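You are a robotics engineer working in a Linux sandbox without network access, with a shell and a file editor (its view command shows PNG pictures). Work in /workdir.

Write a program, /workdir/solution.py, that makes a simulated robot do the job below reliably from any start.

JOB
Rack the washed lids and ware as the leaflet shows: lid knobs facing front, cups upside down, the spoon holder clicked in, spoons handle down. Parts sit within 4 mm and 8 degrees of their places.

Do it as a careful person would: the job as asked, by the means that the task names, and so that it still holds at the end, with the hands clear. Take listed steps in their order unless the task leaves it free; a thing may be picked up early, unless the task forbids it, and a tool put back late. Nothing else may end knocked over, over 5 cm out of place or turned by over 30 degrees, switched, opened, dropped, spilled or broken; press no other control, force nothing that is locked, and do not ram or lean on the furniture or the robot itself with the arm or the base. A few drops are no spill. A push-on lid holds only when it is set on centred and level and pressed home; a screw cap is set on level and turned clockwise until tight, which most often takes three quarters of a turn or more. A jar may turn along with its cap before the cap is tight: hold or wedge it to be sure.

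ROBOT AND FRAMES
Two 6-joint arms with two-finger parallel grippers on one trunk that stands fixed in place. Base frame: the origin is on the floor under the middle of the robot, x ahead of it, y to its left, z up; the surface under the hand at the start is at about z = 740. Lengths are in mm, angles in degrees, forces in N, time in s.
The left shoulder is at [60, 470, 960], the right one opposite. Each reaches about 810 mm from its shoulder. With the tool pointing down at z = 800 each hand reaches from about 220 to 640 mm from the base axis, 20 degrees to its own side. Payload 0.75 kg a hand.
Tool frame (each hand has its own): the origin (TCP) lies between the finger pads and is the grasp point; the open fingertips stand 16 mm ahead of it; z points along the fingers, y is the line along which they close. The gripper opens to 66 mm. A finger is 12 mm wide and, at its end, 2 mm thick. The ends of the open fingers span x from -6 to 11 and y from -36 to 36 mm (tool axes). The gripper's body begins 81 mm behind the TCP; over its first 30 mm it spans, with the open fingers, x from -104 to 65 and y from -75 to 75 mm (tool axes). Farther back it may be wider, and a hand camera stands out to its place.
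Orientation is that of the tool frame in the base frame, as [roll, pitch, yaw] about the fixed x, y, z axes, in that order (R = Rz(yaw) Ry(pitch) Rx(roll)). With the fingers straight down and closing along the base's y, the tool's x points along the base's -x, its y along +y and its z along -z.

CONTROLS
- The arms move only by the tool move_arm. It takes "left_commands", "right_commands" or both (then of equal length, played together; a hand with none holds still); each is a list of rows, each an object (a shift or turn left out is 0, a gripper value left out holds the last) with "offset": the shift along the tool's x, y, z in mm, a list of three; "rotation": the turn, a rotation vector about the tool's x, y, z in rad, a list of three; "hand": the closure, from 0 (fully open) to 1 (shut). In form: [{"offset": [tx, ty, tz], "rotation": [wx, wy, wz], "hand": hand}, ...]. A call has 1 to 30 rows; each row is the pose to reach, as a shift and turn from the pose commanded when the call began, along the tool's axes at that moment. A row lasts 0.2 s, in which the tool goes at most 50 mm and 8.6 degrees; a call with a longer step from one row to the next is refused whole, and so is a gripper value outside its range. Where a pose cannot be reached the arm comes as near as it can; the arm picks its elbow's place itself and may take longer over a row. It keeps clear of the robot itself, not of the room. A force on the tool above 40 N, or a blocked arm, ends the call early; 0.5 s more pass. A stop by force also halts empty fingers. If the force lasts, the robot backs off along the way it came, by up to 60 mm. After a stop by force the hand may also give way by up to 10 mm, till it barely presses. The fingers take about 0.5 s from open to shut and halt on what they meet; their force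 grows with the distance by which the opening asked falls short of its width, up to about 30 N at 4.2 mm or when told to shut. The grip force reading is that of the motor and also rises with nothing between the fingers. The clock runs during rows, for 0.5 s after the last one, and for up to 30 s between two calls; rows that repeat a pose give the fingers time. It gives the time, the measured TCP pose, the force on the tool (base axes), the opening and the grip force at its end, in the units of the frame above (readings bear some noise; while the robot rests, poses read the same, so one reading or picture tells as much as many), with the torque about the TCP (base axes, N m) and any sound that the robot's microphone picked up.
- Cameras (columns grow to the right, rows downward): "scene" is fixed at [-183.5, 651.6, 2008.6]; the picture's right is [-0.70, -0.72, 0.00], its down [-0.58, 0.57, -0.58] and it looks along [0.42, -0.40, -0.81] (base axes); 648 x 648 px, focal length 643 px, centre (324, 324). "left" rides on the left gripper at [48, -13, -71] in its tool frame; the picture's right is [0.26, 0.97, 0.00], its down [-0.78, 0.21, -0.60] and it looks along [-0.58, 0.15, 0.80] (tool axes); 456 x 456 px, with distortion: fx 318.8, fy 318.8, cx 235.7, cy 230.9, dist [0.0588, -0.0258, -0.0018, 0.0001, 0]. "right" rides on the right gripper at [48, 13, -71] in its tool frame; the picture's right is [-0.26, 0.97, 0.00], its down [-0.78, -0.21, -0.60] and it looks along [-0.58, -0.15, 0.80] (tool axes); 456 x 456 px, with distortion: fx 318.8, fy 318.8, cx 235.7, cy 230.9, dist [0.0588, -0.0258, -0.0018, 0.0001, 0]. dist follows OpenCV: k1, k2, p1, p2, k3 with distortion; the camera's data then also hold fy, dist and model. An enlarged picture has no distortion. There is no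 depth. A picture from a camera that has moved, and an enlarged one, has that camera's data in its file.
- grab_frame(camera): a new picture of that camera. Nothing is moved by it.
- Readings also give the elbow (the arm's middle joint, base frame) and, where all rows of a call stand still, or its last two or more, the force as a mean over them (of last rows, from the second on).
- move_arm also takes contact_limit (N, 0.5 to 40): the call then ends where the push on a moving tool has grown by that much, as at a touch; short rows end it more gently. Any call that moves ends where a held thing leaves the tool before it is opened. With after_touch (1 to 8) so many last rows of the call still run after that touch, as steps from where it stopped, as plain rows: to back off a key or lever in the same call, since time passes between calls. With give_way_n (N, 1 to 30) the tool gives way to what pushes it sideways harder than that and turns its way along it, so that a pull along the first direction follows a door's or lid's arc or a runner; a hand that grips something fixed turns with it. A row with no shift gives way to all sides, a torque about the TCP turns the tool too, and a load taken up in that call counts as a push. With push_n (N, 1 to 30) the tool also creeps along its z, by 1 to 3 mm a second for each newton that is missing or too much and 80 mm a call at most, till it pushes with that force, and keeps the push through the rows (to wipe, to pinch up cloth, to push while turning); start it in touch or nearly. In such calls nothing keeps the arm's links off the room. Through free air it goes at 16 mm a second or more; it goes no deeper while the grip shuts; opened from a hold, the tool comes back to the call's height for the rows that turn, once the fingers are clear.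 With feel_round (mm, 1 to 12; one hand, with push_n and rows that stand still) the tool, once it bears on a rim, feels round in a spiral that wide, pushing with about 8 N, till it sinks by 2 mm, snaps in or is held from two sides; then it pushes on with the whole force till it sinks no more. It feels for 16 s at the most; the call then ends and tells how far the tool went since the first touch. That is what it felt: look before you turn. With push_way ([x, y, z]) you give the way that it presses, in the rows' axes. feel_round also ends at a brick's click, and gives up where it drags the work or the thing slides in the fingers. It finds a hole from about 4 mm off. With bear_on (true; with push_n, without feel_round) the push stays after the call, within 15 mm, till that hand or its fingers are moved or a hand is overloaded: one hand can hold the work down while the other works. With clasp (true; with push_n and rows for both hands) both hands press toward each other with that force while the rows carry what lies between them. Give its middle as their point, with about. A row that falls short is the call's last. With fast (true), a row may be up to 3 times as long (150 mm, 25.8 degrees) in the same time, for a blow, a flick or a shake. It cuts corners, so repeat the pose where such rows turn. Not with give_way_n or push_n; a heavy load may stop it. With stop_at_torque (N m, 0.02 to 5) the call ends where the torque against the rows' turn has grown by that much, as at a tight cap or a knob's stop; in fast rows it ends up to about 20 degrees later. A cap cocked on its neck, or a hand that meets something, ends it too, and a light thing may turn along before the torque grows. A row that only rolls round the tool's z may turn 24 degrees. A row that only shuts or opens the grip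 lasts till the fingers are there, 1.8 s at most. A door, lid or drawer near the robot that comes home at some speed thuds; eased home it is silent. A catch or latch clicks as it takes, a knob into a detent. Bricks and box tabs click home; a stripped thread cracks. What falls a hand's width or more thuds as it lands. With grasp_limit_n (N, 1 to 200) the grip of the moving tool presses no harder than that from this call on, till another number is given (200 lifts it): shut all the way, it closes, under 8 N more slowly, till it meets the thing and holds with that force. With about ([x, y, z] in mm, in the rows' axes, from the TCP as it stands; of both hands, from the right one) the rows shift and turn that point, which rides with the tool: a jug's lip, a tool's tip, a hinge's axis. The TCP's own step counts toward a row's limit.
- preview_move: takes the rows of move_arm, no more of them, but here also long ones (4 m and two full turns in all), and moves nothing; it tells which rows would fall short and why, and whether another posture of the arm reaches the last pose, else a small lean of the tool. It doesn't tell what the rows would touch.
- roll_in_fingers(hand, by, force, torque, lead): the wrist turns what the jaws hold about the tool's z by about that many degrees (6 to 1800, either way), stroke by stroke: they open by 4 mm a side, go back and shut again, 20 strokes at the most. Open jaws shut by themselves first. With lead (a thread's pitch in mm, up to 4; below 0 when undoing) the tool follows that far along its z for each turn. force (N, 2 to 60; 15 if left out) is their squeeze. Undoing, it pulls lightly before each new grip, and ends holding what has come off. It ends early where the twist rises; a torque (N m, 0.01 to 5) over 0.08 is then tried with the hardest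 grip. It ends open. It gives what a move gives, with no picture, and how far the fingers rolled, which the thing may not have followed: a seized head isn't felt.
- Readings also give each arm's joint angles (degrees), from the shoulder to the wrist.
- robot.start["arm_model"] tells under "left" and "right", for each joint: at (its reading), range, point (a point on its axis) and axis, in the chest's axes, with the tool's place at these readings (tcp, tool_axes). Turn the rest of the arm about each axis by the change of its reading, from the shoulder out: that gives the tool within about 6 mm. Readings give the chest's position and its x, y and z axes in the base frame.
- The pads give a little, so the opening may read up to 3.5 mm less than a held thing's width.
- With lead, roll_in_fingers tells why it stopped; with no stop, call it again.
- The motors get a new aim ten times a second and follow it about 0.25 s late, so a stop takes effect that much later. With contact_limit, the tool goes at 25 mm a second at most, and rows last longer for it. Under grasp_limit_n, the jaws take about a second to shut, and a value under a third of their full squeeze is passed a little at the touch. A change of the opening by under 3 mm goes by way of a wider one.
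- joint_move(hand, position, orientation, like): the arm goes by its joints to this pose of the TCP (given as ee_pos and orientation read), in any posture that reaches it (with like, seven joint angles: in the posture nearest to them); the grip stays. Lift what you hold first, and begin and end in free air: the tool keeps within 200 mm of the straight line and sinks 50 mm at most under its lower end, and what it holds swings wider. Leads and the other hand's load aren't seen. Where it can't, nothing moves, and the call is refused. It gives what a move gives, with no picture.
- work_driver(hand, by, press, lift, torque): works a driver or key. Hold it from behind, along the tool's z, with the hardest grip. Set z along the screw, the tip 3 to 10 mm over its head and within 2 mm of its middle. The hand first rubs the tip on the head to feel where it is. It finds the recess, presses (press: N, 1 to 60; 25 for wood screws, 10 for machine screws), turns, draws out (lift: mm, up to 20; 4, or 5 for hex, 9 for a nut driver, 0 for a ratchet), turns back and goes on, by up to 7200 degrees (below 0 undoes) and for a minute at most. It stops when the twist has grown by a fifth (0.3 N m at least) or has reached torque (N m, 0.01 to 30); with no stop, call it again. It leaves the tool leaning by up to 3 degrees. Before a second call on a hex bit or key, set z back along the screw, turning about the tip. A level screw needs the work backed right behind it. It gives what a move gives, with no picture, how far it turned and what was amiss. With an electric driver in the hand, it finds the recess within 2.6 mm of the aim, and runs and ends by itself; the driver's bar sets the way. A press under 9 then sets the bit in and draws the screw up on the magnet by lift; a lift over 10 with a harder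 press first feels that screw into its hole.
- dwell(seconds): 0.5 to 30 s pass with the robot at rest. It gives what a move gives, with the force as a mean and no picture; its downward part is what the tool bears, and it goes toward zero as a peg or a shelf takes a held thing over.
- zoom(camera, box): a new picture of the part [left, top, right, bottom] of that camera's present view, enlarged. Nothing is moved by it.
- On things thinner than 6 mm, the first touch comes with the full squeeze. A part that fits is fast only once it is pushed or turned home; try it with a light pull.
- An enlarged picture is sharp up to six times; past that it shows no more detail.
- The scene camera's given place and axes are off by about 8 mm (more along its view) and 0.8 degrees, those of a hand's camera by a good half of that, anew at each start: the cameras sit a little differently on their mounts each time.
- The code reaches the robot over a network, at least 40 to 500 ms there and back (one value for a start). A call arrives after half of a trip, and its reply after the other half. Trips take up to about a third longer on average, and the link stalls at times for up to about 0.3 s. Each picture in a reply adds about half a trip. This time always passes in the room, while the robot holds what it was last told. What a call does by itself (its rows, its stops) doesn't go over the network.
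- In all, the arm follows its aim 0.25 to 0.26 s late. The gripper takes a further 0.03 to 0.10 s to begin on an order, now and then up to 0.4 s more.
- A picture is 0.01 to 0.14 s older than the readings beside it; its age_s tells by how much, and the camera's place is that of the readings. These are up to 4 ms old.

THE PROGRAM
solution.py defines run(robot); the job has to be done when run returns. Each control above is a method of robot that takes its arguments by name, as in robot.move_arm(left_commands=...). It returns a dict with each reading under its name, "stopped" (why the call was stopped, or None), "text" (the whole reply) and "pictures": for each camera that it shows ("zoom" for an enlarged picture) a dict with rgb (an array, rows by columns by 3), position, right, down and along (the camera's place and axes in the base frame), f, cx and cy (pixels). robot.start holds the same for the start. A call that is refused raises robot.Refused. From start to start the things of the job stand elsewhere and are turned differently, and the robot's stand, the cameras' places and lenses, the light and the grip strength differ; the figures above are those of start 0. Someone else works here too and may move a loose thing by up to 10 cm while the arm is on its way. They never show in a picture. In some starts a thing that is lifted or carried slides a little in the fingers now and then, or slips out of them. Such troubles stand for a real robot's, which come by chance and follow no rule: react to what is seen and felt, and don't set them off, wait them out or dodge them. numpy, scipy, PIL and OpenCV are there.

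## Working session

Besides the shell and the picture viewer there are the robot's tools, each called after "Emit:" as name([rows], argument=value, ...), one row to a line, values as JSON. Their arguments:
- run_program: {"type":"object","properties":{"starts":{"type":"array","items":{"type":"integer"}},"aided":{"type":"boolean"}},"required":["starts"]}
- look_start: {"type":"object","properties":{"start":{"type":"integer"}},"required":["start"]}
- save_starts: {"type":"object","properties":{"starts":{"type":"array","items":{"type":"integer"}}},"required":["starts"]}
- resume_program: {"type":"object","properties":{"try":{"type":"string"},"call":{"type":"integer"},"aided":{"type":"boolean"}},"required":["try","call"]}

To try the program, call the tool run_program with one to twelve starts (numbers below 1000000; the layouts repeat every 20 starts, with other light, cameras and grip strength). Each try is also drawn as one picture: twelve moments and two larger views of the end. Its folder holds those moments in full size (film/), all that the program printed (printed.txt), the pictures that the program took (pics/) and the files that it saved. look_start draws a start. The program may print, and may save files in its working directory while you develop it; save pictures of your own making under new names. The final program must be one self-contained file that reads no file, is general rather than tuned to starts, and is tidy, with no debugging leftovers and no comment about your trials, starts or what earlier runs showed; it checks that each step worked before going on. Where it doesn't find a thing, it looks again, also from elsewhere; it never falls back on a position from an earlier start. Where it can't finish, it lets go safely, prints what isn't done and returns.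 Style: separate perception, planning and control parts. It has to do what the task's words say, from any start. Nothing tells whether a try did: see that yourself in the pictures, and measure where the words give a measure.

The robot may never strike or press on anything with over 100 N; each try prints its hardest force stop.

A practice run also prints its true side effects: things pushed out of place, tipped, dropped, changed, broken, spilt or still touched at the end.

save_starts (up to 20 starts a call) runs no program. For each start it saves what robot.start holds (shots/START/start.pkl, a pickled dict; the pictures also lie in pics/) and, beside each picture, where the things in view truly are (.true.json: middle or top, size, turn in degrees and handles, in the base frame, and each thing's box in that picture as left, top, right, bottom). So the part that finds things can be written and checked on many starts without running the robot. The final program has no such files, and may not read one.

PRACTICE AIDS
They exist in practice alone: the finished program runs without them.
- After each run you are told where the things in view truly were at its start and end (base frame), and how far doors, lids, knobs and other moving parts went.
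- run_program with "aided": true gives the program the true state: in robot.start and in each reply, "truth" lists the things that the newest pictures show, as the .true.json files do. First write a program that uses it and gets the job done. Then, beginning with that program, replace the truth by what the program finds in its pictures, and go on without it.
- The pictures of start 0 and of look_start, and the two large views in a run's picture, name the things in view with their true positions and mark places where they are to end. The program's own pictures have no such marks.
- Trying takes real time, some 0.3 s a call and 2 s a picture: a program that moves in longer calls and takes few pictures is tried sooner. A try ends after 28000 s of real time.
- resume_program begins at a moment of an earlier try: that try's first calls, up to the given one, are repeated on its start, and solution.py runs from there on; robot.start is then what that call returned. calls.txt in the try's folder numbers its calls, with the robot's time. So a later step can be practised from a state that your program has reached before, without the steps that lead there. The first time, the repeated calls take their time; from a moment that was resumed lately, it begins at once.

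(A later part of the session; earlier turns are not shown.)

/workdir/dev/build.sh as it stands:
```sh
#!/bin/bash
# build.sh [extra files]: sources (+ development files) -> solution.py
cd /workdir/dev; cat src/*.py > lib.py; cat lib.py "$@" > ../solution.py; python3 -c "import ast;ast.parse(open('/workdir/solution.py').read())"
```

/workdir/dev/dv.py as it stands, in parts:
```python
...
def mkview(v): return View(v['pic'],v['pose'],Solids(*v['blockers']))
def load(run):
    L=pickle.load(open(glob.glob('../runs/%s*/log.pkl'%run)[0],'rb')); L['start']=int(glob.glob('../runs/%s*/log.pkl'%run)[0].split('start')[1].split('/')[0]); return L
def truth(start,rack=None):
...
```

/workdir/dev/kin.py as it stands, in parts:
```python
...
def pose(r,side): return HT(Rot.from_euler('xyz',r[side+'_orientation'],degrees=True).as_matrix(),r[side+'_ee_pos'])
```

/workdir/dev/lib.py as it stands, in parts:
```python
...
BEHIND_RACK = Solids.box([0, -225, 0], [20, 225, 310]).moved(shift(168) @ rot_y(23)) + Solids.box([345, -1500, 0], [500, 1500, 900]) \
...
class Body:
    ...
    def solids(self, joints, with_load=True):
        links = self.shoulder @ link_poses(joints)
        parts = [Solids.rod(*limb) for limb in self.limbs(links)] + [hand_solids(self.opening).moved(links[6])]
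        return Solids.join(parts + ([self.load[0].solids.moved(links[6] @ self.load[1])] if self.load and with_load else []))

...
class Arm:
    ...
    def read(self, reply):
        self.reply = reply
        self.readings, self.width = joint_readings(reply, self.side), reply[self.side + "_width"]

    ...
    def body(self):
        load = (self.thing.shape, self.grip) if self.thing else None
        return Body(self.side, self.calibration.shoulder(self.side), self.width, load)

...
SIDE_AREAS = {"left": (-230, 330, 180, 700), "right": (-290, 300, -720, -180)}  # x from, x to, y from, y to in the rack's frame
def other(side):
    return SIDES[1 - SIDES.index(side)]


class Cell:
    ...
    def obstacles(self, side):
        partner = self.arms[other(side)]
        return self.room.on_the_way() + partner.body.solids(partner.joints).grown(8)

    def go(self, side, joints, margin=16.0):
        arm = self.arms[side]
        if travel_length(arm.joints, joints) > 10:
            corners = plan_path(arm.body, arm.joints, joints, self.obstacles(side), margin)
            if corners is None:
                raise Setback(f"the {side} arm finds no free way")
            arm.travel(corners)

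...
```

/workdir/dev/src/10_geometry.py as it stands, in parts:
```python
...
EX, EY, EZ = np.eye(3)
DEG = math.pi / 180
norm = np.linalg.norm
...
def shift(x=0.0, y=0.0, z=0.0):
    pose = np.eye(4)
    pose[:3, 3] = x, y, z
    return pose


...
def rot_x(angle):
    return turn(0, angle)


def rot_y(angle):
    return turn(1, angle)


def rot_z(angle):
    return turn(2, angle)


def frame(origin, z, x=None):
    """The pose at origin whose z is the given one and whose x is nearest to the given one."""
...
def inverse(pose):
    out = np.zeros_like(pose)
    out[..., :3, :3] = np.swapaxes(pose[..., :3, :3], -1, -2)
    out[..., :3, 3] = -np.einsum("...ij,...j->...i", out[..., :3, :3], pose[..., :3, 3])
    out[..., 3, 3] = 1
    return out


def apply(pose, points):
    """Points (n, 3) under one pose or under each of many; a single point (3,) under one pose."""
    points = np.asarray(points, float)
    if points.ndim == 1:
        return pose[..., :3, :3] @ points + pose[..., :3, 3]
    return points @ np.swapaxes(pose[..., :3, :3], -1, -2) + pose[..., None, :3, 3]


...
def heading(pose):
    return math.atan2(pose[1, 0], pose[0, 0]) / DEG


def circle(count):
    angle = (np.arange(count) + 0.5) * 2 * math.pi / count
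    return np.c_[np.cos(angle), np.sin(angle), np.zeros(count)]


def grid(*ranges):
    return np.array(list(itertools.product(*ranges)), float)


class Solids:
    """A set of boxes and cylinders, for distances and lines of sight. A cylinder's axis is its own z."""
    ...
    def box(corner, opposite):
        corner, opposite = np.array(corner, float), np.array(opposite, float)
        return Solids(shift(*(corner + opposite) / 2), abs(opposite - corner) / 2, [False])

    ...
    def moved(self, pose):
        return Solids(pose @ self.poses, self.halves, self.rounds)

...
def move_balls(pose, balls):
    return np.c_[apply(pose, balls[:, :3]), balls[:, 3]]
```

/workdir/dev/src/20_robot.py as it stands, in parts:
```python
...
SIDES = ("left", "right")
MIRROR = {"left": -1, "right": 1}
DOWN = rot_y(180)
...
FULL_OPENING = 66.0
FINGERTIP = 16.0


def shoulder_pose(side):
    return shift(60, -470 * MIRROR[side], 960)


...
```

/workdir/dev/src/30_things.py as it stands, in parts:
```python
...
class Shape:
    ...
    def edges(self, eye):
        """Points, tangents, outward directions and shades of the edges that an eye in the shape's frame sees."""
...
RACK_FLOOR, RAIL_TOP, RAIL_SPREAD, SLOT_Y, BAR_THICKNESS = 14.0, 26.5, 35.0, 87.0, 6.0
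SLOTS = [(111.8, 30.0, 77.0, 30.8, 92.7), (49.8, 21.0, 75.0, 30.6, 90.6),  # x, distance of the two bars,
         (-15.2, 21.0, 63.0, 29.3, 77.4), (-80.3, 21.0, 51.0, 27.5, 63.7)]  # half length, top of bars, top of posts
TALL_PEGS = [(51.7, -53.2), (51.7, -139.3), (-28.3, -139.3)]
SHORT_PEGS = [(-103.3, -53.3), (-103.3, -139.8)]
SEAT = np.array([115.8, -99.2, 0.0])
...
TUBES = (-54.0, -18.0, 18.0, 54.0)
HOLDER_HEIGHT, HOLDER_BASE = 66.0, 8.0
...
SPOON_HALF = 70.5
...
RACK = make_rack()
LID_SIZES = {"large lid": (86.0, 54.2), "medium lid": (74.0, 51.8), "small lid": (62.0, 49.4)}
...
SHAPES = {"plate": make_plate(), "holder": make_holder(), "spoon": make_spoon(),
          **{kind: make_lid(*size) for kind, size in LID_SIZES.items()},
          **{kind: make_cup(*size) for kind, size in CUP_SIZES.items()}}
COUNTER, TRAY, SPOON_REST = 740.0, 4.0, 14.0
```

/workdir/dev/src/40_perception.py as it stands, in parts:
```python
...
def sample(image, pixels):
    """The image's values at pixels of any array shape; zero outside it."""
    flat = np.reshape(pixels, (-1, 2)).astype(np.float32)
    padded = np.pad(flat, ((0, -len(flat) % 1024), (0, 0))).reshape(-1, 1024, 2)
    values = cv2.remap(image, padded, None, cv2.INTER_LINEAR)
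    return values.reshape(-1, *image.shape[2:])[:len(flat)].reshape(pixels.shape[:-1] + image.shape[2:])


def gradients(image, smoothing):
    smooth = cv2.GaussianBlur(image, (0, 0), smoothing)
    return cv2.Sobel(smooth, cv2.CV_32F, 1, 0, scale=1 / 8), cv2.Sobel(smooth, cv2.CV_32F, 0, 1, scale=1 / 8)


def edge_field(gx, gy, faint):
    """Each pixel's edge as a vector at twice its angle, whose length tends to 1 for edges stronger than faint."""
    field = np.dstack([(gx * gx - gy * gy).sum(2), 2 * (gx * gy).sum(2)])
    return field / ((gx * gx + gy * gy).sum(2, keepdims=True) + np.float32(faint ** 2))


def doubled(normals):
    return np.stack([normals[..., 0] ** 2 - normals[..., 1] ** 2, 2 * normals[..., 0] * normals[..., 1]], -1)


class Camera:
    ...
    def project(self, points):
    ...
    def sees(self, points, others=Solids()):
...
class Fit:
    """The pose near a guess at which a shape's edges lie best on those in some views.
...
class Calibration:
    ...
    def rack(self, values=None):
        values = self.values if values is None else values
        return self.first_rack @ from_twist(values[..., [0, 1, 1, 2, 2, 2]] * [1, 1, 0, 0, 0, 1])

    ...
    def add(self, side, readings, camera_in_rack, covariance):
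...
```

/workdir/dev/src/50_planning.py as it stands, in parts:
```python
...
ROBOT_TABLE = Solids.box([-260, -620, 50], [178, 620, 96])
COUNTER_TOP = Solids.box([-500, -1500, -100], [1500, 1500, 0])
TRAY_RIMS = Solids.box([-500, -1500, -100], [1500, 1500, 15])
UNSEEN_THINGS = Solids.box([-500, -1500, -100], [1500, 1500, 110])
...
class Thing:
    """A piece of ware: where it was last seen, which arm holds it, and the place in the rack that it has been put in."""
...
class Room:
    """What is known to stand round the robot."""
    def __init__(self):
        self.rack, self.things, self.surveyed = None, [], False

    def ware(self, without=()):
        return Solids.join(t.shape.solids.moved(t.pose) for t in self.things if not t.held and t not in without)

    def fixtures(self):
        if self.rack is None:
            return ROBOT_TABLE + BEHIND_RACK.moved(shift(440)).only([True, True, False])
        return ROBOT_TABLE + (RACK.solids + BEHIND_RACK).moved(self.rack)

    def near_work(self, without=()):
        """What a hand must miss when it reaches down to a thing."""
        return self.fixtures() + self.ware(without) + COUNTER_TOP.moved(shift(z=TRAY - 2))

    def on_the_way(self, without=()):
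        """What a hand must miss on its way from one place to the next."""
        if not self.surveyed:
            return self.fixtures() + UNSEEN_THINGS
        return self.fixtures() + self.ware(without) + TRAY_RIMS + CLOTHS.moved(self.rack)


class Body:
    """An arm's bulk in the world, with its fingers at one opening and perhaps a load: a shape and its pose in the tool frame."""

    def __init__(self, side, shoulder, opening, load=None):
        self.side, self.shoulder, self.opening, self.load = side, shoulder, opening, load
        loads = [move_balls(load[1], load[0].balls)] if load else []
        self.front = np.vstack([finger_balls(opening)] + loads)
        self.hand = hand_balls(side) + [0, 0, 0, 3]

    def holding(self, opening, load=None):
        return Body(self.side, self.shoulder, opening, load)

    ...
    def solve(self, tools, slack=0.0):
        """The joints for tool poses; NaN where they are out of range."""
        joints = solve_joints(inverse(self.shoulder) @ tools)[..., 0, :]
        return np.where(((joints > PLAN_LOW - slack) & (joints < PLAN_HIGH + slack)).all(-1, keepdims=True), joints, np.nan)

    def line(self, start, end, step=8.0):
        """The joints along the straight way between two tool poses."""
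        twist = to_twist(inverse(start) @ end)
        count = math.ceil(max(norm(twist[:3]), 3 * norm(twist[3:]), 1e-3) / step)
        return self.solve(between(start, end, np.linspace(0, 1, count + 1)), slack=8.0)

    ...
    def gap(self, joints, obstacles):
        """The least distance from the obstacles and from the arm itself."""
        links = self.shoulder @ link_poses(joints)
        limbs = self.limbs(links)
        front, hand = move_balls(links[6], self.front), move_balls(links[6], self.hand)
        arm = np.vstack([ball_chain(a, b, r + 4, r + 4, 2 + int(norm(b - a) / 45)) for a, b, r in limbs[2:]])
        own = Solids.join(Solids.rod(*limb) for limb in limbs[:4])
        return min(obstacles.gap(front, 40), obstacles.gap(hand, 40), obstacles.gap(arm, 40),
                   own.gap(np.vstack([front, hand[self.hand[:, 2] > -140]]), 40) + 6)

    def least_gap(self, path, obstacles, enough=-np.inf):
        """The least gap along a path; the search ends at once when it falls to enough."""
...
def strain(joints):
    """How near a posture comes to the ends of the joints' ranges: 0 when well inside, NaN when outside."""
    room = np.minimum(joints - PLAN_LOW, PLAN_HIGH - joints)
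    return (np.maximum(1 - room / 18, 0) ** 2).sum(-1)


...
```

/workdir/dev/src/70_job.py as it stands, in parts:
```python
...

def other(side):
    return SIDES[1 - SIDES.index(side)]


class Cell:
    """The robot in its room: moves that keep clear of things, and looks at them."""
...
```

```bash
cd /workdir/dev; cat >> src/30_things.py <<'EOF'

# The parts that show best from above: their heights over the thing's foot, and the headings that look different.
MARK_LEVELS = {"plate": (15,), "holder": (64,), "spoon": (0,), "tumbler": (84,), "bowl": (33,),
               **{kind: (5, height - 6) for kind, (_, height) in LID_SIZES.items()}}
HEADINGS = {"holder": range(0, 180, 4), "spoon": range(0, 360, 4)}


class Place:
    """Where a thing is to go, as a pose in the rack's frame, and from how high it is let down there."""

    def __init__(self, kind, name, pose, rise):
        self.kind, self.name, self.pose, self.rise = kind, name, pose, rise


def leaflet_places():
    """The places in the leaflet's order."""
    slots = [Place(kind, f"slot {i + 1}", shift(slot[0] + behind, SLOT_Y, height) @ rot_y(-90), rise)
             for i, (slot, (kind, behind, height, rise)) in enumerate(zip(SLOTS, [
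                 ("plate", 8.0, 108.1, 55), ("large lid", 5.0, 105.9, 55), ("medium lid", 5.0, 92.7, 50), ("small lid", 5.0, 79.0, 45)]))]
    seat = shift(*SEAT) @ shift(z=RACK_FLOOR) @ rot_z(90)
    tubes = [Place("spoon", f"tube {i + 1}", seat @ shift(x, 0, HOLDER_BASE + SPOON_HALF) @ rot_z(-90) @ rot_y(-90), 72)
             for i, x in enumerate(TUBES[::-1])]
    tall = [Place("tumbler", f"tall peg {i + 1}", shift(x, y, RACK_FLOOR), 70) for i, (x, y) in enumerate(TALL_PEGS)]
    short = [Place("bowl", f"short peg {i + 1}", shift(x, y, RACK_FLOOR), 40) for i, (x, y) in enumerate(SHORT_PEGS)]
    return slots + [Place("holder", "seat", seat, 25)] + tubes + tall + short
EOF
sed -i 's/^COUNTER, TRAY, SPOON_REST = 740.0, 4.0, 14.0/COUNTER, TRAY, SPOON_REST = 740.0, 4.0, 15.0/' src/30_things.py
cat > src/55_grips.py <<'EOF'


class Grips:
    """The ways to hold one kind of thing: tool poses in its frame with their costs, and the turns that leave it looking the same."""

    def __init__(self, choices, spins, width, opening):
        self.tools, self.costs = (np.array(column) for column in zip(*choices))
        self.spins, self.width, self.opening = np.array(spins), width, opening

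    def only(self, grip):
        """The one way in which a thing is held now, given as its pose in the tool frame."""
        return Grips([(inverse(grip), 0.0)], self.spins, self.width, self.opening)


def pinches(point, depth, tilts, cost=0.0, stance=np.eye(4)):
    """Tool poses from above that close along y on a point, depth behind the fingertips, tilted about y."""
    return [(shift(*point) @ stance @ rot_y(tilt) @ DOWN @ rot_z(flip) @ shift(-PAD_MIDDLE, 0, depth - FINGERTIP), cost + (tilt / 55) ** 2)
            for tilt in tilts for flip in (0, 180)]


def make_grips():
    round_spins = rot_z(np.arange(0, 360, 12))
    grips = {kind: Grips(pinches([0, 0, height - 6], 9, (0, 12, 24, 36, 48)), round_spins, 41.0, 62.0)
             for kind, (_, height) in LID_SIZES.items()}
    grips["tumbler"] = Grips(pinches([0, 0, 68], 9, (0, 15, 30, 42, 54, 66)), round_spins, 50.0, 66.0)
    grips["bowl"] = Grips(pinches([0, 0, 23], 9, (0, 15, 30, 42)), round_spins, 54.0, 66.0)
    wall = [pinch for tilt in range(-40, 41, 10) for pinch in pinches([0, 84.4, 4 + 5 * abs(math.sin(tilt * DEG))], 0, [tilt], 0, rot_x(-9.5))]
    grips["plate"] = Grips(wall, round_spins, 3.3, 18.0)
    tubes = pinches([18, 0, 52], 9, range(-30, 46, 15))
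    for azimuth in (-25, 0, 25):
        tubes += pinches([54, 0, 52], 9, (0, 15, 30, 42, 54), 0.6 + abs(azimuth) / 40, rot_z(azimuth))
    grips["holder"] = Grips(tubes, rot_z([0, 180]), 25.0, 44.0)
    handle = [pinch for x in (4, 10, 16) for pinch in pinches([x, 0, 0], 6, range(0, 61, 10))]
    grips["spoon"] = Grips(handle, rot_x([0, 180]), 8.0, 24.0)
    return grips


GRIPS = make_grips()
BACK_OFF = 50.0


class Station:
    """A pose at which a thing is taken or let go. The open hand comes and goes along its fingers, the load straight up and down."""

    def __init__(self, pose, rise, obstacles):
        self.pose, self.rise, self.obstacles = pose, rise, obstacles

    def strains(self, body, tools):
        ends = (tools, tools @ shift(z=-BACK_OFF), shift(z=self.rise) @ tools)
        return np.nan_to_num(np.max([strain(body.solve(end)) for end in ends], 0), nan=np.inf)

    def crowding(self, body, grips, tool):
        """A cost for how near the arm comes to other things; infinite if it would touch one."""
        gap = body.holding(grips.opening).least_gap(body.line(tool, tool @ shift(z=-BACK_OFF), 25), self.obstacles, 0.5)
        if gap > 0.5:
            gap = min(gap, body.holding(grips.width).least_gap(body.line(tool, shift(z=self.rise) @ tool, 25)[1:], self.obstacles, 0.5))
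        return (max(10 - gap, 0) / 6) ** 2 if gap > 0.5 else np.inf


def plan_transfer(body, grips, stations, worst=np.inf):
    """The cost of the best grip that serves all stations, and its tool pose at each; (inf, None) if none costs less than worst."""
    tools = np.array([station.pose @ grips.spins @ grips.tools[:, None] for station in stations])
    costs = np.array([station.strains(body, poses) for station, poses in zip(stations, tools)])
    checked = np.zeros(costs.shape, bool)
    while True:
        totals = grips.costs + costs.min(2).sum(0)
        grip = totals.argmin()
        if totals[grip] >= worst:
            return np.inf, None
        picks = [(k, grip, costs[k, grip].argmin()) for k in range(len(stations))]
        pending = [pick for pick in picks if not checked[pick]]
        if not pending:
            return totals[grip], [tools[pick] for pick in picks]
        pick = pending[-1]
        costs[pick] += stations[pick[0]].crowding(body, grips, tools[pick])
        checked[pick] = True
EOF
python3 - <<'EOF'
import re
p='/workdir/dev/src/20_robot.py'; s=open(p).read()
s=s.replace("FINGERTIP = 16.0\n","FINGERTIP, PAD_MIDDLE = 16.0, 2.5  # along the tool's z and x\n"); open(p,'w').write(s)
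p='/workdir/dev/src/50_planning.py'; s=open(p).read()
s=s.replace("return self.fixtures() + self.ware(without) + COUNTER_TOP.moved(shift(z=TRAY - 2))","return self.fixtures() + self.ware(without)")
s=s.replace("COUNTER_TOP = Solids.box([-500, -1500, -100], [1500, 1500, 0])\n","")
s=s.replace("""        return min(obstacles.gap(front, 40), obstacles.gap(hand, 40), obstacles.gap(arm, 40),""","""        return min(obstacles.gap(front, 40), obstacles.gap(hand, 40), obstacles.gap(arm, 40), TRAY_RIMS.gap(hand, 40),""")
open(p,'w').write(s)
EOF
./build.sh; cat > g1.py <<'EOF'
from dv import *
def room_of(st):
    T,R=truth(st); room=Room(); room.rack=R; room.surveyed=True; room.things=[Thing(k,p) for k,p in T]; return room
def desc(t): return '(az %4.0f el %3.0f)'%(math.degrees(math.atan2(t[1,2],t[0,2])),math.degrees(math.asin(-t[2,2])))
B={s:Body(s,shift(z=-740)@shoulder_pose(s),66) for s in SIDES}
if __name__=='__main__':
  for st in range(20):
    room=room_of(st); line='%2d %4.0f %4.0f'%(st,*room.rack[:2,3]); t0=time.time()
    for pl in leaflet_places():
        th=min((t for t in room.things if t.kind==pl.kind and t.place is None),key=lambda t:t.pose[0,3])
        side='left' if th.pose[1,3]>room.rack[1,3] else 'right'; ob=room.near_work([th]); G=GRIPS[th.kind]
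        A=Station(th.pose,40,ob); Z=Station(room.rack@pl.pose,pl.rise,ob)
        c,tools=plan_transfer(B[side],G,[A,Z])
        line+=' %s%4.1f'%(pl.kind[0] if pl.kind!='spoon' else '',c)
        if c==np.inf: line+='[%s%s]'%('' if plan_transfer(B[side],G,[A])[0]<np.inf else 'A','' if plan_transfer(B[side],G,[Z])[0]<np.inf else 'Z')
        th.pose=Z.pose; th.place=pl
    print(line,'%.0fs'%(time.time()-t0),flush=True)
EOF
python3 g1.py
```

```text
 0  464   62 p inf[Z] l 0.0 m 0.2 s 0.4 h 1.8  inf[Z]  0.7  0.3  0.2 t 1.5 t 3.1 t 1.0 b 0.1 b 0.4 1s
 1  512   -3 p 1.1 l 0.2 m 0.2 s 0.2 h 1.8  inf[Z]  0.4  0.2  0.2 t inf[Z] t inf[Z] t 2.3 b 0.0 b 0.4 1s
 2  521   45 p inf[Z] l 0.2 m 0.2 s 0.2 h 2.3  inf[Z]  inf[Z]  0.6  0.3 t inf[Z] t inf[Z] t 1.1 b 0.1 b 0.4 1s
 3  520  -50 p 0.5 l 0.2 m 0.2 s 0.2 h 1.9  inf[Z]  0.2  0.1  0.1 t inf[Z] t inf[Z] t inf[Z] b 0.0 b 1.4 1s
 4  491    8 p 0.9 l 0.2 m 0.2 s 0.4 h 1.7  inf[Z]  0.4  0.2  0.1 t inf[Z] t inf[Z] t 1.5 b 0.0 b 0.4 1s
 5  512   -3 p 1.0 l 0.1 m 0.2 s 0.3 h 2.0  inf[Z]  0.4  0.2  0.2 t inf[Z] t inf[Z] t inf[A] b 0.0 b 0.4 1s
 6  445   40 p 0.8 l 0.2 m 0.2 s 0.8 h 1.3  inf[Z]  0.3  0.2  0.2 t 2.3 t 3.3 t 0.9 b 0.0 b 0.4 2s
 7  528   20 p inf[Z] l 0.1 m 0.2 s 0.2 h 2.4  inf[Z]  0.9  0.5  0.3 t inf[Z] t inf[Z] t 2.0 b 0.1 b 0.4 1s
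 8  524    0 p 1.7 l 0.2 m 0.2 s 0.2 h 2.6  inf[Z]  0.6  0.3  0.2 t inf[Z] t inf[Z] t inf[AZ] b 0.1 b 0.4 1s
 9  520   52 p inf[Z] l 0.0 m 0.2 s 0.2 h 2.5  inf[Z]  inf[Z]  0.7  0.4 t inf[Z] t inf[Z] t inf[A] b 0.1 b 0.4 1s
10  471   50 p inf[Z] l 0.0 m 0.2 s 0.4 h 1.9  inf[Z]  0.6  0.3  0.2 t 3.9 t inf[Z] t 1.4 b 0.1 b 0.4 1s
11  521  -32 p 0.7 l 0.2 m 0.2 s 0.2 h 1.9  inf[Z]  0.3  0.2  0.1 t inf[Z] t inf[Z] t inf[Z] b 0.0 b 0.4 1s
12  466   37 p 1.1 l 0.0 m 0.2 s 0.4 h 1.7  inf[Z]  0.4  0.2  0.2 t 3.9 t inf[Z] t 1.2 b 0.1 b 0.7 1s
13  514  -98 p 0.1 l 0.5 m 0.2 s 0.2 h 0.8  inf[Z]  0.1  0.1  0.2 t inf[Z] t inf[Z] t inf[Z] b 0.0 b 0.4 1s
14  453  -45 p 0.1 l 0.1 m 0.2 s 0.4 h 0.3  inf[Z]  0.0  0.1  0.2 t inf[Z] t inf[Z] t inf[Z] b 0.0 b 0.4 1s
15  509 -199 p 0.0 l 1.7 m 1.1 s 0.9 h 0.9  inf[Z]  0.1  0.8  1.1 t inf[Z] t inf[Z] t inf[Z] b 0.0 b 0.4 1s
16  510  -48 p 0.4 l 0.2 m 0.2 s 0.2 h 1.2  inf[Z]  0.2  0.1  0.2 t inf[Z] t inf[Z] t inf[Z] b 0.0 b 0.4 1s
17  474   57 p inf[Z] l 0.0 m 0.2 s 0.4 h 1.8  inf[Z]  0.8  0.4  0.2 t 2.5 t 3.2 t 2.1 b 0.1 b 0.4 1s
18  457 -138 p 0.0 l 0.4 m 0.4 s 0.4 h 0.1  inf[Z]  0.1  0.4  0.5 t inf[Z] t inf[Z] t inf[Z] b 0.1 b 0.4 1s
19  519 -104 p 0.1 l 0.5 m 0.3 s 0.2 h 0.8  inf[Z]  0.1  0.1  0.2 t inf[Z] t inf[Z] t inf[Z] b 0.0 b 0.4 1s
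```

```bash
cd /workdir/dev; cat > src/45_finding.py <<'EOF'


class Chart:
    """The edges that some views show on level planes over an area, given by its corner's pose and its size."""

    PITCH = 1.25

    def __init__(self, views, corner, size):
        self.views, self.corner = views, corner
        self.spots = np.stack(np.meshgrid(*(np.arange(0, length, self.PITCH) for length in size)), -1)

    def layer(self, height):
        """The mean edge field on one plane. Edges at that height fall on each other; the rest are smeared."""
        points = apply(self.corner, np.dstack([self.spots, np.full(self.spots.shape[:2], height)]))
        coarse, total, count = points[::5, ::5], 0.0, 0.6
        for view in self.views:
            seen = view.sees(coarse.reshape(-1, 3)).reshape(coarse.shape[:2]).astype(np.float32)
            seen = cv2.erode(cv2.resize(seen, points.shape[1::-1]), np.ones((5, 5)))[..., None]
            scale = self.PITCH * view.focal / norm(points.mean((0, 1)) - view.eye)
            total = total + seen * edge_field(*gradients(sample(view.rgb, view.project(points)), 0.8), view.faint * scale)
            count = count + seen
        return cv2.GaussianBlur(np.float32(total / count), (0, 0), 1.0)

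    def candidates(self, kind):
        """Poses at which a thing of this kind may stand, the likeliest first."""
        foot = REST_HEIGHTS.get(kind, TRAY)
        points, tangents, _, _ = SHAPES[kind].edges(1e4 * EZ + 1)
        layers = [(self.layer(foot + level), abs(points[:, 2] - level) < 4) for level in MARK_LEVELS[kind]]
        half = int(norm(points[:, :2], axis=1).max() / self.PITCH) + 2
        best, headings = np.zeros((2,) + self.spots.shape[:2], np.float32)
        for angle in HEADINGS.get(kind, [0]):
            scores = 0
            for field, chosen in layers:
                columns, rows = np.round(apply(rot_z(angle), points[chosen])[:, :2] / self.PITCH).astype(int).T + half
                kernel = np.zeros((2 * half + 1, 2 * half + 1, 2), np.float32)
                np.add.at(kernel, (rows, columns), -doubled(apply(rot_z(angle), tangents[chosen])) / chosen.sum())
                scores += sum(cv2.filter2D(field[..., k], -1, kernel[..., k], borderType=cv2.BORDER_CONSTANT) for k in (0, 1))
            headings[scores > best] = angle
            best = np.maximum(best, scores)
        peaks = np.argwhere((best == ndimage.maximum_filter(best, 17)) & (best > 0))
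        return [self.corner @ shift(*self.spots[row, column], foot) @ rot_z(headings[row, column])
                for row, column in peaks[np.argsort(-best[tuple(peaks.T)])]]


def fit_resting(kind, guess, views, others, search=True):
    """The pose of a thing that stands level near a guess."""
    return Fit(SHAPES[kind], guess, [3, 3, 2, 0.3, 0.3, 2.5 if kind in HEADINGS else 0], views, others, search=search)


def convincing(kind, fit):
    return fit.seen > 0.45 and fit.support > LEAST_SUPPORT.get(kind, 0.72)


def find_things(kind, count, chart, others):
    """Up to so many poses at which things of a kind are seen to stand, clear of other things and of each other."""
    def clear(pose):
        return others.gap(move_balls(pose, SHAPES[kind].balls)) > -3

    guesses = itertools.islice(filter(clear, chart.candidates(kind)), 5 * count + 3)
    fits = [fit_resting(kind, guess, chart.views, others, search=False) for guess in guesses]
    poses = []
    for fit in sorted(fits, key=lambda f: -f.support * min(f.seen, 1.5) ** 0.3):
        if len(poses) < count and fit.support > 0.5 and clear(fit.pose):
            fit = fit_resting(kind, fit.pose, chart.views, others)
            if convincing(kind, fit):
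                poses.append(fit.pose)
                others = others + SHAPES[kind].solids.moved(fit.pose)
    return poses
EOF
python3 - <<'EOF'
p='/workdir/dev/src/30_things.py'; s=open(p).read()
s=s.replace("COUNTER, TRAY, SPOON_REST = 740.0, 4.0, 15.0\n","COUNTER, TRAY = 740.0, 4.0\nREST_HEIGHTS = {\"spoon\": 15.0, \"tumbler\": 2.0, \"bowl\": 2.0}  # a spoon lies on rails, a cup on a tray or beside it\n")
s=s.replace("""HEADINGS = {"holder": range(0, 180, 4), "spoon": range(0, 360, 4)}
""","""HEADINGS = {"holder": range(0, 180, 4), "spoon": range(0, 360, 4)}
LEAST_SUPPORT = {"tumbler": 0.55, "bowl": 0.58, "spoon": 0.76, "holder": 0.77}  # bare steel mirrors what lies beside it
WARE = {"left": {"large lid": 1, "medium lid": 1, "small lid": 1, "tumbler": 3},
        "right": {"plate": 1, "holder": 1, "bowl": 2, "spoon": 4}}
""")
open(p,'w').write(s)
EOF
./build.sh; cat > d2.py <<'EOF'
from dv import *
for run in sys.argv[1:]:
    L=load(run); T,_=truth(L['start'],L['rack']); print(run); t=time.time(); others=(RACK.solids+BEHIND_RACK).moved(L['rack'])
    for side in SIDES:
        views=[mkview(L['views'][i]) for i in L['S'][side]]
        x0,x1,y0,y1=SIDE_AREAS[side]
        ch=Chart(views,L['rack']@shift(x0-60,y0-40),(x1-x0+100,y1-y0+80)); s=''
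        for kind,n in WARE[side].items():
            P=find_things(kind,n,ch,others); s+=' '+kind[:2]
            for p in P:
                others=others+SHAPES[kind].solids.moved(p)
                d=min(((p[:3,3]-q[:3,3]) for k,q in T if k==kind),key=norm); s+=' %s'%(np.round(d,1) if norm(d)<10 else 'X')
            if len(P)<n: s+=' MISSING'
        print(s)
    print('%.0fs'%(time.time()-t))
EOF
python3 d2.py 009 010_start65 010_start2 010_start9 010_start31 010_start15 010_start38
```

```text
009
 la [-1.2 -0.7 -0.5] me [-0.7 -1.5 -0.6] sm [-1.1 -0.1  0.9] tu [-0.8 -0.5 -0.3] [-0.9  0.1  0.2] [ 0.  -0.9 -1.4]
 pl [ 1. -2. -0.] ho [ 1.6 -2.2 -0.1] bo [ 1.  -2.3 -0.8] [-0.7  1.   3.1] sp [ 1.5 -1.1  1.5] [ 1.5 -1.3  1. ] [ 1.4 -1.2  1.6] [ 1.  -1.2  1.9]
26s
010_start65
 la [ 0.4 -1.4 -0.5] me [ 0.3 -1.8 -0.4] sm [ 0.  -1.   0.2] tu [ 0.4 -1.3  0.6] [ 0.1 -1.   0.1] [-1.  -2.   0.2]
 pl [-0.3 -2.1  0.1] ho [-0.1 -1.6 -0.4] bo [-0.4 -2.2 -0.8] [-0.5 -1.5 -0.2] sp [-0.2 -1.5  1.9] [-0.1 -1.6  1.7] [-0.1 -1.2  1.3] [-0.2 -1.8  1.6]
24s
010_start2
 la [ 0.5 -0.3 -0.8] me [-0.1 -0.2 -0.9] sm [ 0.5 -0.  -0.2] tu [ 1.3  0.1 -0.7] [ 1.4 -0.5 -0.4] [ 0.2 -0.  -0.7]
 pl [-1.1 -1.1  0.3] ho [-0.6 -1.5  0.2] bo [-0.9 -1.3 -0.4] [-0.7 -1.8 -0.1] sp [-1.2 -1.1  1.6] [-2.  -1.7  3.5] [-1.2 -1.2  2.3] [-1.4 -1.1  1.9]
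25s
010_start9
 la [-0.5 -1.8  0.2] me [-0.3 -2.   0.3] sm [-0.2 -1.8  0.4] tu [-0.2 -1.6 -0. ] [-0.2 -0.9  0.2] [-0.3 -1.7 -0.2]
 pl [-0.6 -2.7  0.1] ho [-1.2 -2.6 -0.1] bo [-0.3 -1.6 -0.6] [-1.1 -1.9 -0.8] sp [-0.6 -1.4  1.9] [-0.6 -2.   1.7] [-0.8 -2.2  2.2] [-0.7 -1.8  2. ]
26s
010_start31
 la [-0.7 -0.9 -0.4] me [ 0.2 -1.3  0.4] sm [-0.4 -1.3  0.6] tu [ 0.2 -0.3  0. ] [ 0.2 -0.3  0.1] [-0.1 -0.5 -0. ]
 pl [ 0.1 -1.3 -0.3] ho [ 0.3 -1.7 -0.7] bo [ 0.4 -1.5 -1.1] [ 0.2 -1.3 -1.2] sp [ 0.2 -1.1  1.5] [ 0.2 -1.   1.4] [ 0.2 -1.   1.4] [ 0.2 -0.9  1.4]
25s
010_start15
 la [-3.  -1.3 -0.4] me [-2.9 -2.6 -0.1] sm [-3.7 -2.3 -0.1] tu [-3.5 -0.6 -0.4] [-3.7 -0.5 -1. ] [-3.9 -1.4 -0.5]
 pl [ 1.4 -1.  -0.7] ho [ 3.1 -2.4 -0.8] bo [ 2.3 -3.   0.2] [ 1.7 -3.   0.3] sp [ 1.3 -3.   2.3] [ 1.1 -2.7  2.3] [ 1.  -2.6  2.4] [ 0.7 -2.4  2.4]
27s
010_start38
 la [-1.  -0.1 -1.1] me [-1.8 -1.2 -0.4] sm [-2.7 -0.5  1.2] tu [-2.7  0.9  0.1] [-2.6  0.9 -0.3] [-1.6  1.  -0.5]
 pl [ 1.4 -0.8 -0.3] ho [ 2.8 -1.1 -1. ] bo [ 2.6 -1.9 -0.9] [ 2.9 -3.1 -0.6] sp [ 1.  -1.3  1.7] [ 1.  -2.3  2.2] [ 0.9 -1.1  1.6] [ 1.1 -2.4  2.3]
26s
```

```bash
cd /workdir/dev; cat >> src/55_grips.py <<'EOF'


class Leg:
    """One arm's share of a thing's way: the stations at which it takes the thing and lets it go."""

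    def __init__(self, side, start, end):
        self.side, self.start, self.end = side, start, end


def changeovers(room, thing, giver):
    """Pairs of stations at which one arm can leave a thing and the other take it: the plate in the air, the rest on a free spot."""
    obstacles = room.near_work([thing])
    if thing.kind == "plate":
        for x, y in grid([330, 400], [-80, 0, 80]):
            halves = {side: Solids.box([-500, y, 200], [900, y + 900 * MIRROR[side], 900]) for side in SIDES}
            yield [Station(shift(x, y, 250), 0.0, obstacles + halves[side], in_air=True) for side in (giver, other(giver))]
    else:
        for spot in room.free_spots(thing):
            yield [Station(spot, LIFT, obstacles)] * 2


def plan_leg(bodies, room, thing, target, holder=None, grip=None):
    """The next leg of a thing's way to a station: the whole way if one arm does it with ease, else as far as a changeover."""
    grips = GRIPS[thing.kind]
    start = Station(thing.pose, LIFT, room.near_work([thing]))

    def first_cost(side, end, worst):
        if holder:
            return plan_transfer(bodies[side], grips.only(grip), [end], worst)[0]
        return plan_transfer(bodies[side], grips, [start, end], worst)[0]

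    least, leg = np.inf, None
    sides = [holder] if holder else SIDES
    for side in sides:
        cost = first_cost(side, target, least)
        if cost < least:
            least, leg = cost, Leg(side, start, target)
    for side in sides if least > CHANGEOVER_COST else ():
        for end, restart in changeovers(room, thing, side):
            cost = CHANGEOVER_COST + first_cost(side, end, least - CHANGEOVER_COST)
            if cost < least:
                cost += plan_transfer(bodies[other(side)], grips, [restart, target], least - cost)[0]
            if cost < least:
                least, leg = cost, Leg(side, start, end)
    return leg
EOF
python3 - <<'EOF'
p='/workdir/dev/src/55_grips.py'; s=open(p).read()
s=s.replace("BACK_OFF = 50.0\n","BACK_OFF, LIFT, CHANGEOVER_COST = 50.0, 40.0, 1.5\n")
s=s.replace("""    def __init__(self, pose, rise, obstacles):
        self.pose, self.rise, self.obstacles = pose, rise, obstacles
""","""    def __init__(self, pose, rise, obstacles, in_air=False):
        self.pose, self.rise, self.obstacles, self.in_air = pose, rise, obstacles, in_air
""")
open(p,'w').write(s)
p='/workdir/dev/src/50_planning.py'; s=open(p).read()
s=s.replace("""        self.rack, self.things, self.surveyed = None, [], False
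""","""        self.rack, self.things, self.surveyed = None, [], False
        self.level_patches = []  # middle and radius of each patch that a wide thing has lain on
""")
s=s.replace('''class Body:
''','''    def free_spots(self, thing):
        """Poses at which a thing can be stood for a while: on the rack's bare floor, or where a wide thing has lain."""
        radius = (norm(thing.shape.balls[:, :2], axis=1) + thing.shape.balls[:, 3]).max()
        spots = list(apply(self.rack, grid([-28], [-28, -53], [RACK_FLOOR])))
        spots += [middle + way * (size - radius) for middle, size in self.level_patches if size > radius for way in circle(8)]
        obstacles = self.near_work([thing])
        poses = [shift(*spot) @ rot_z(heading(thing.pose)) for spot in spots]
        return [pose for pose in poses if obstacles.gap(move_balls(shift(z=12) @ pose, thing.shape.balls)) > 10]


class Body:
''').replace("CLOTHS.moved(self.rack)\n\n\n    def free","CLOTHS.moved(self.rack)\n\n    def free")
open(p,'w').write(s)
p='/workdir/dev/src/70_job.py'; s=open(p).read()
o='''def other(side):
    return SIDES[1 - SIDES.index(side)]


'''
s=s.replace(o,''); open(p,'w').write(s)
p='/workdir/dev/src/20_robot.py'; s=open(p).read()
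s=s.replace("def shoulder_pose(side):",o+"def shoulder_pose(side):"); open(p,'w').write(s)
EOF
./build.sh; cat > g2.py <<'EOF'
from g1 import *
for st in map(int,sys.argv[1:]) if sys.argv[1:] else range(20):
    room=room_of(st); line='%2d %4.0f %4.0f'%(st,*room.rack[:2,3]); t0=time.time()
    room.level_patches=[(t.pose[:3,3].copy(),LID_SIZES[t.kind][0]) for t in room.things if t.kind in LID_SIZES]
    for pl in leaflet_places():
        th=min((t for t in room.things if t.kind==pl.kind and t.place is None),key=lambda t:t.pose[0,3])
        Z=Station(room.rack@pl.pose,pl.rise,room.near_work([th])); G=GRIPS[th.kind]
        if pl.kind in('plate','tumbler'):
            leg=plan_leg(B,room,th,Z); line+=' | '+pl.kind[0]
            if leg is None: line+=' NONE'
            else:
                c,tl=plan_transfer(B[leg.side],G,[leg.start,leg.end]); line+=' %s %.1f'%(leg.side[0],c)
                if leg.end is not Z:
                    line+=' '+str(np.round(apply(inverse(room.rack),leg.end.pose[:3,3])[:2]).astype(int))
                    line+=' %.1f'%plan_transfer(B[other(leg.side)],G,[Station(leg.end.pose,leg.end.rise,Z.obstacles),Z])[0]
        th.pose=Z.pose; th.place=pl
    print(line,'%.0fs'%(time.time()-t0),flush=True)
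EOF
python3 g2.py
```

```text
 0  464   62 | p r 0.0 [-136 -140] 0.0 | t l 1.5 | t l 0.1 [-28 -53] 0.2 | t l 1.0 1s
 1  512   -3 | p r 1.1 | t l 0.7 [-28 -53] 0.3 | t l 0.7 [-28 -53] 0.1 | t l 2.3 2s
 2  521   45 | p r 0.0 [-187 -132] 0.0 | t l 0.3 [-28 -53] 0.8 | t l 0.3 [-28 -53] 0.3 | t l 1.1 2s
 3  520  -50 | p r 0.5 | t NONE | t NONE | t NONE 2s
 4  491    8 | p r 0.9 | t l 0.4 [-28 -53] 0.3 | t l 0.4 [-28 -53] 0.1 | t l 1.5 1s
 5  512   -3 | p r 1.0 | t l 0.8 [-28 -53] 0.4 | t l 0.9 [-28 -53] 0.1 | t NONE 1s
 6  445   40 | p r 0.8 | t l 0.1 [-28 -53] 0.3 | t l 0.1 [-28 -53] 0.1 | t l 0.9 1s
 7  528   20 | p r 0.0 [-200  -97] 0.0 | t l 0.7 [-28 -53] 0.7 | t l 0.7 [-28 -53] 0.3 | t l 2.0 2s
 8  524    0 | p r 0.0 [-198  -70] 0.0 | t l 1.0 [-28 -53] 0.5 | t l 1.2 [-28 -53] 0.3 | t NONE 1s
 9  520   52 | p r 0.0 [-188 -135] 0.0 | t l 0.3 [-28 -53] 0.8 | t l 0.3 [-28 -53] 0.3 | t NONE 1s
10  471   50 | p r 0.0 [-145 -125] 0.0 | t l 0.2 [-28 -53] 0.4 | t l 0.6 [-28 -53] 0.1 | t l 1.4 1s
11  521  -32 | p r 0.7 | t l 1.6 [-28 -53] 0.3 | t l 1.6 [-28 -53] 0.1 | t l 1.6 [-28 -53] 0.1 2s
12  466   37 | p r 1.1 | t l 0.2 [-28 -53] 0.3 | t l 0.2 [-28 -53] 0.1 | t l 1.2 1s
13  514  -98 | p r 0.1 | t NONE | t NONE | t NONE 1s
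14  453  -45 | p r 0.1 | t l 0.9 [-28 -53] 0.1 | t l 0.9 [-28 -53] 0.0 | t l 2.5 [-28 -53] 0.0 2s
15  509 -199 | p r 0.0 | t l 0.0 [-61 270] 0.4 | t l 0.1 [-61 270] 0.4 | t l 0.5 [-61 270] 0.4 2s
16  510  -48 | p r 0.4 | t l 2.4 [-28 -53] 0.2 | t l 2.4 [-28 -53] 0.1 | t NONE 2s
17  474   57 | p r 0.0 [-142 -139] 0.0 | t l 0.1 [-28 -53] 0.5 | t l 0.1 [-28 -53] 0.2 | t l 2.1 2s
18  457 -138 | p r 0.0 | t l 0.0 [-54 284] 0.9 | t l 0.0 [-54 284] 0.9 | t l 0.2 [-54 284] 0.9 2s
19  519 -104 | p r 0.1 | t l 0.0 [-104  265] 2.2 | t NONE | t NONE 1s
```

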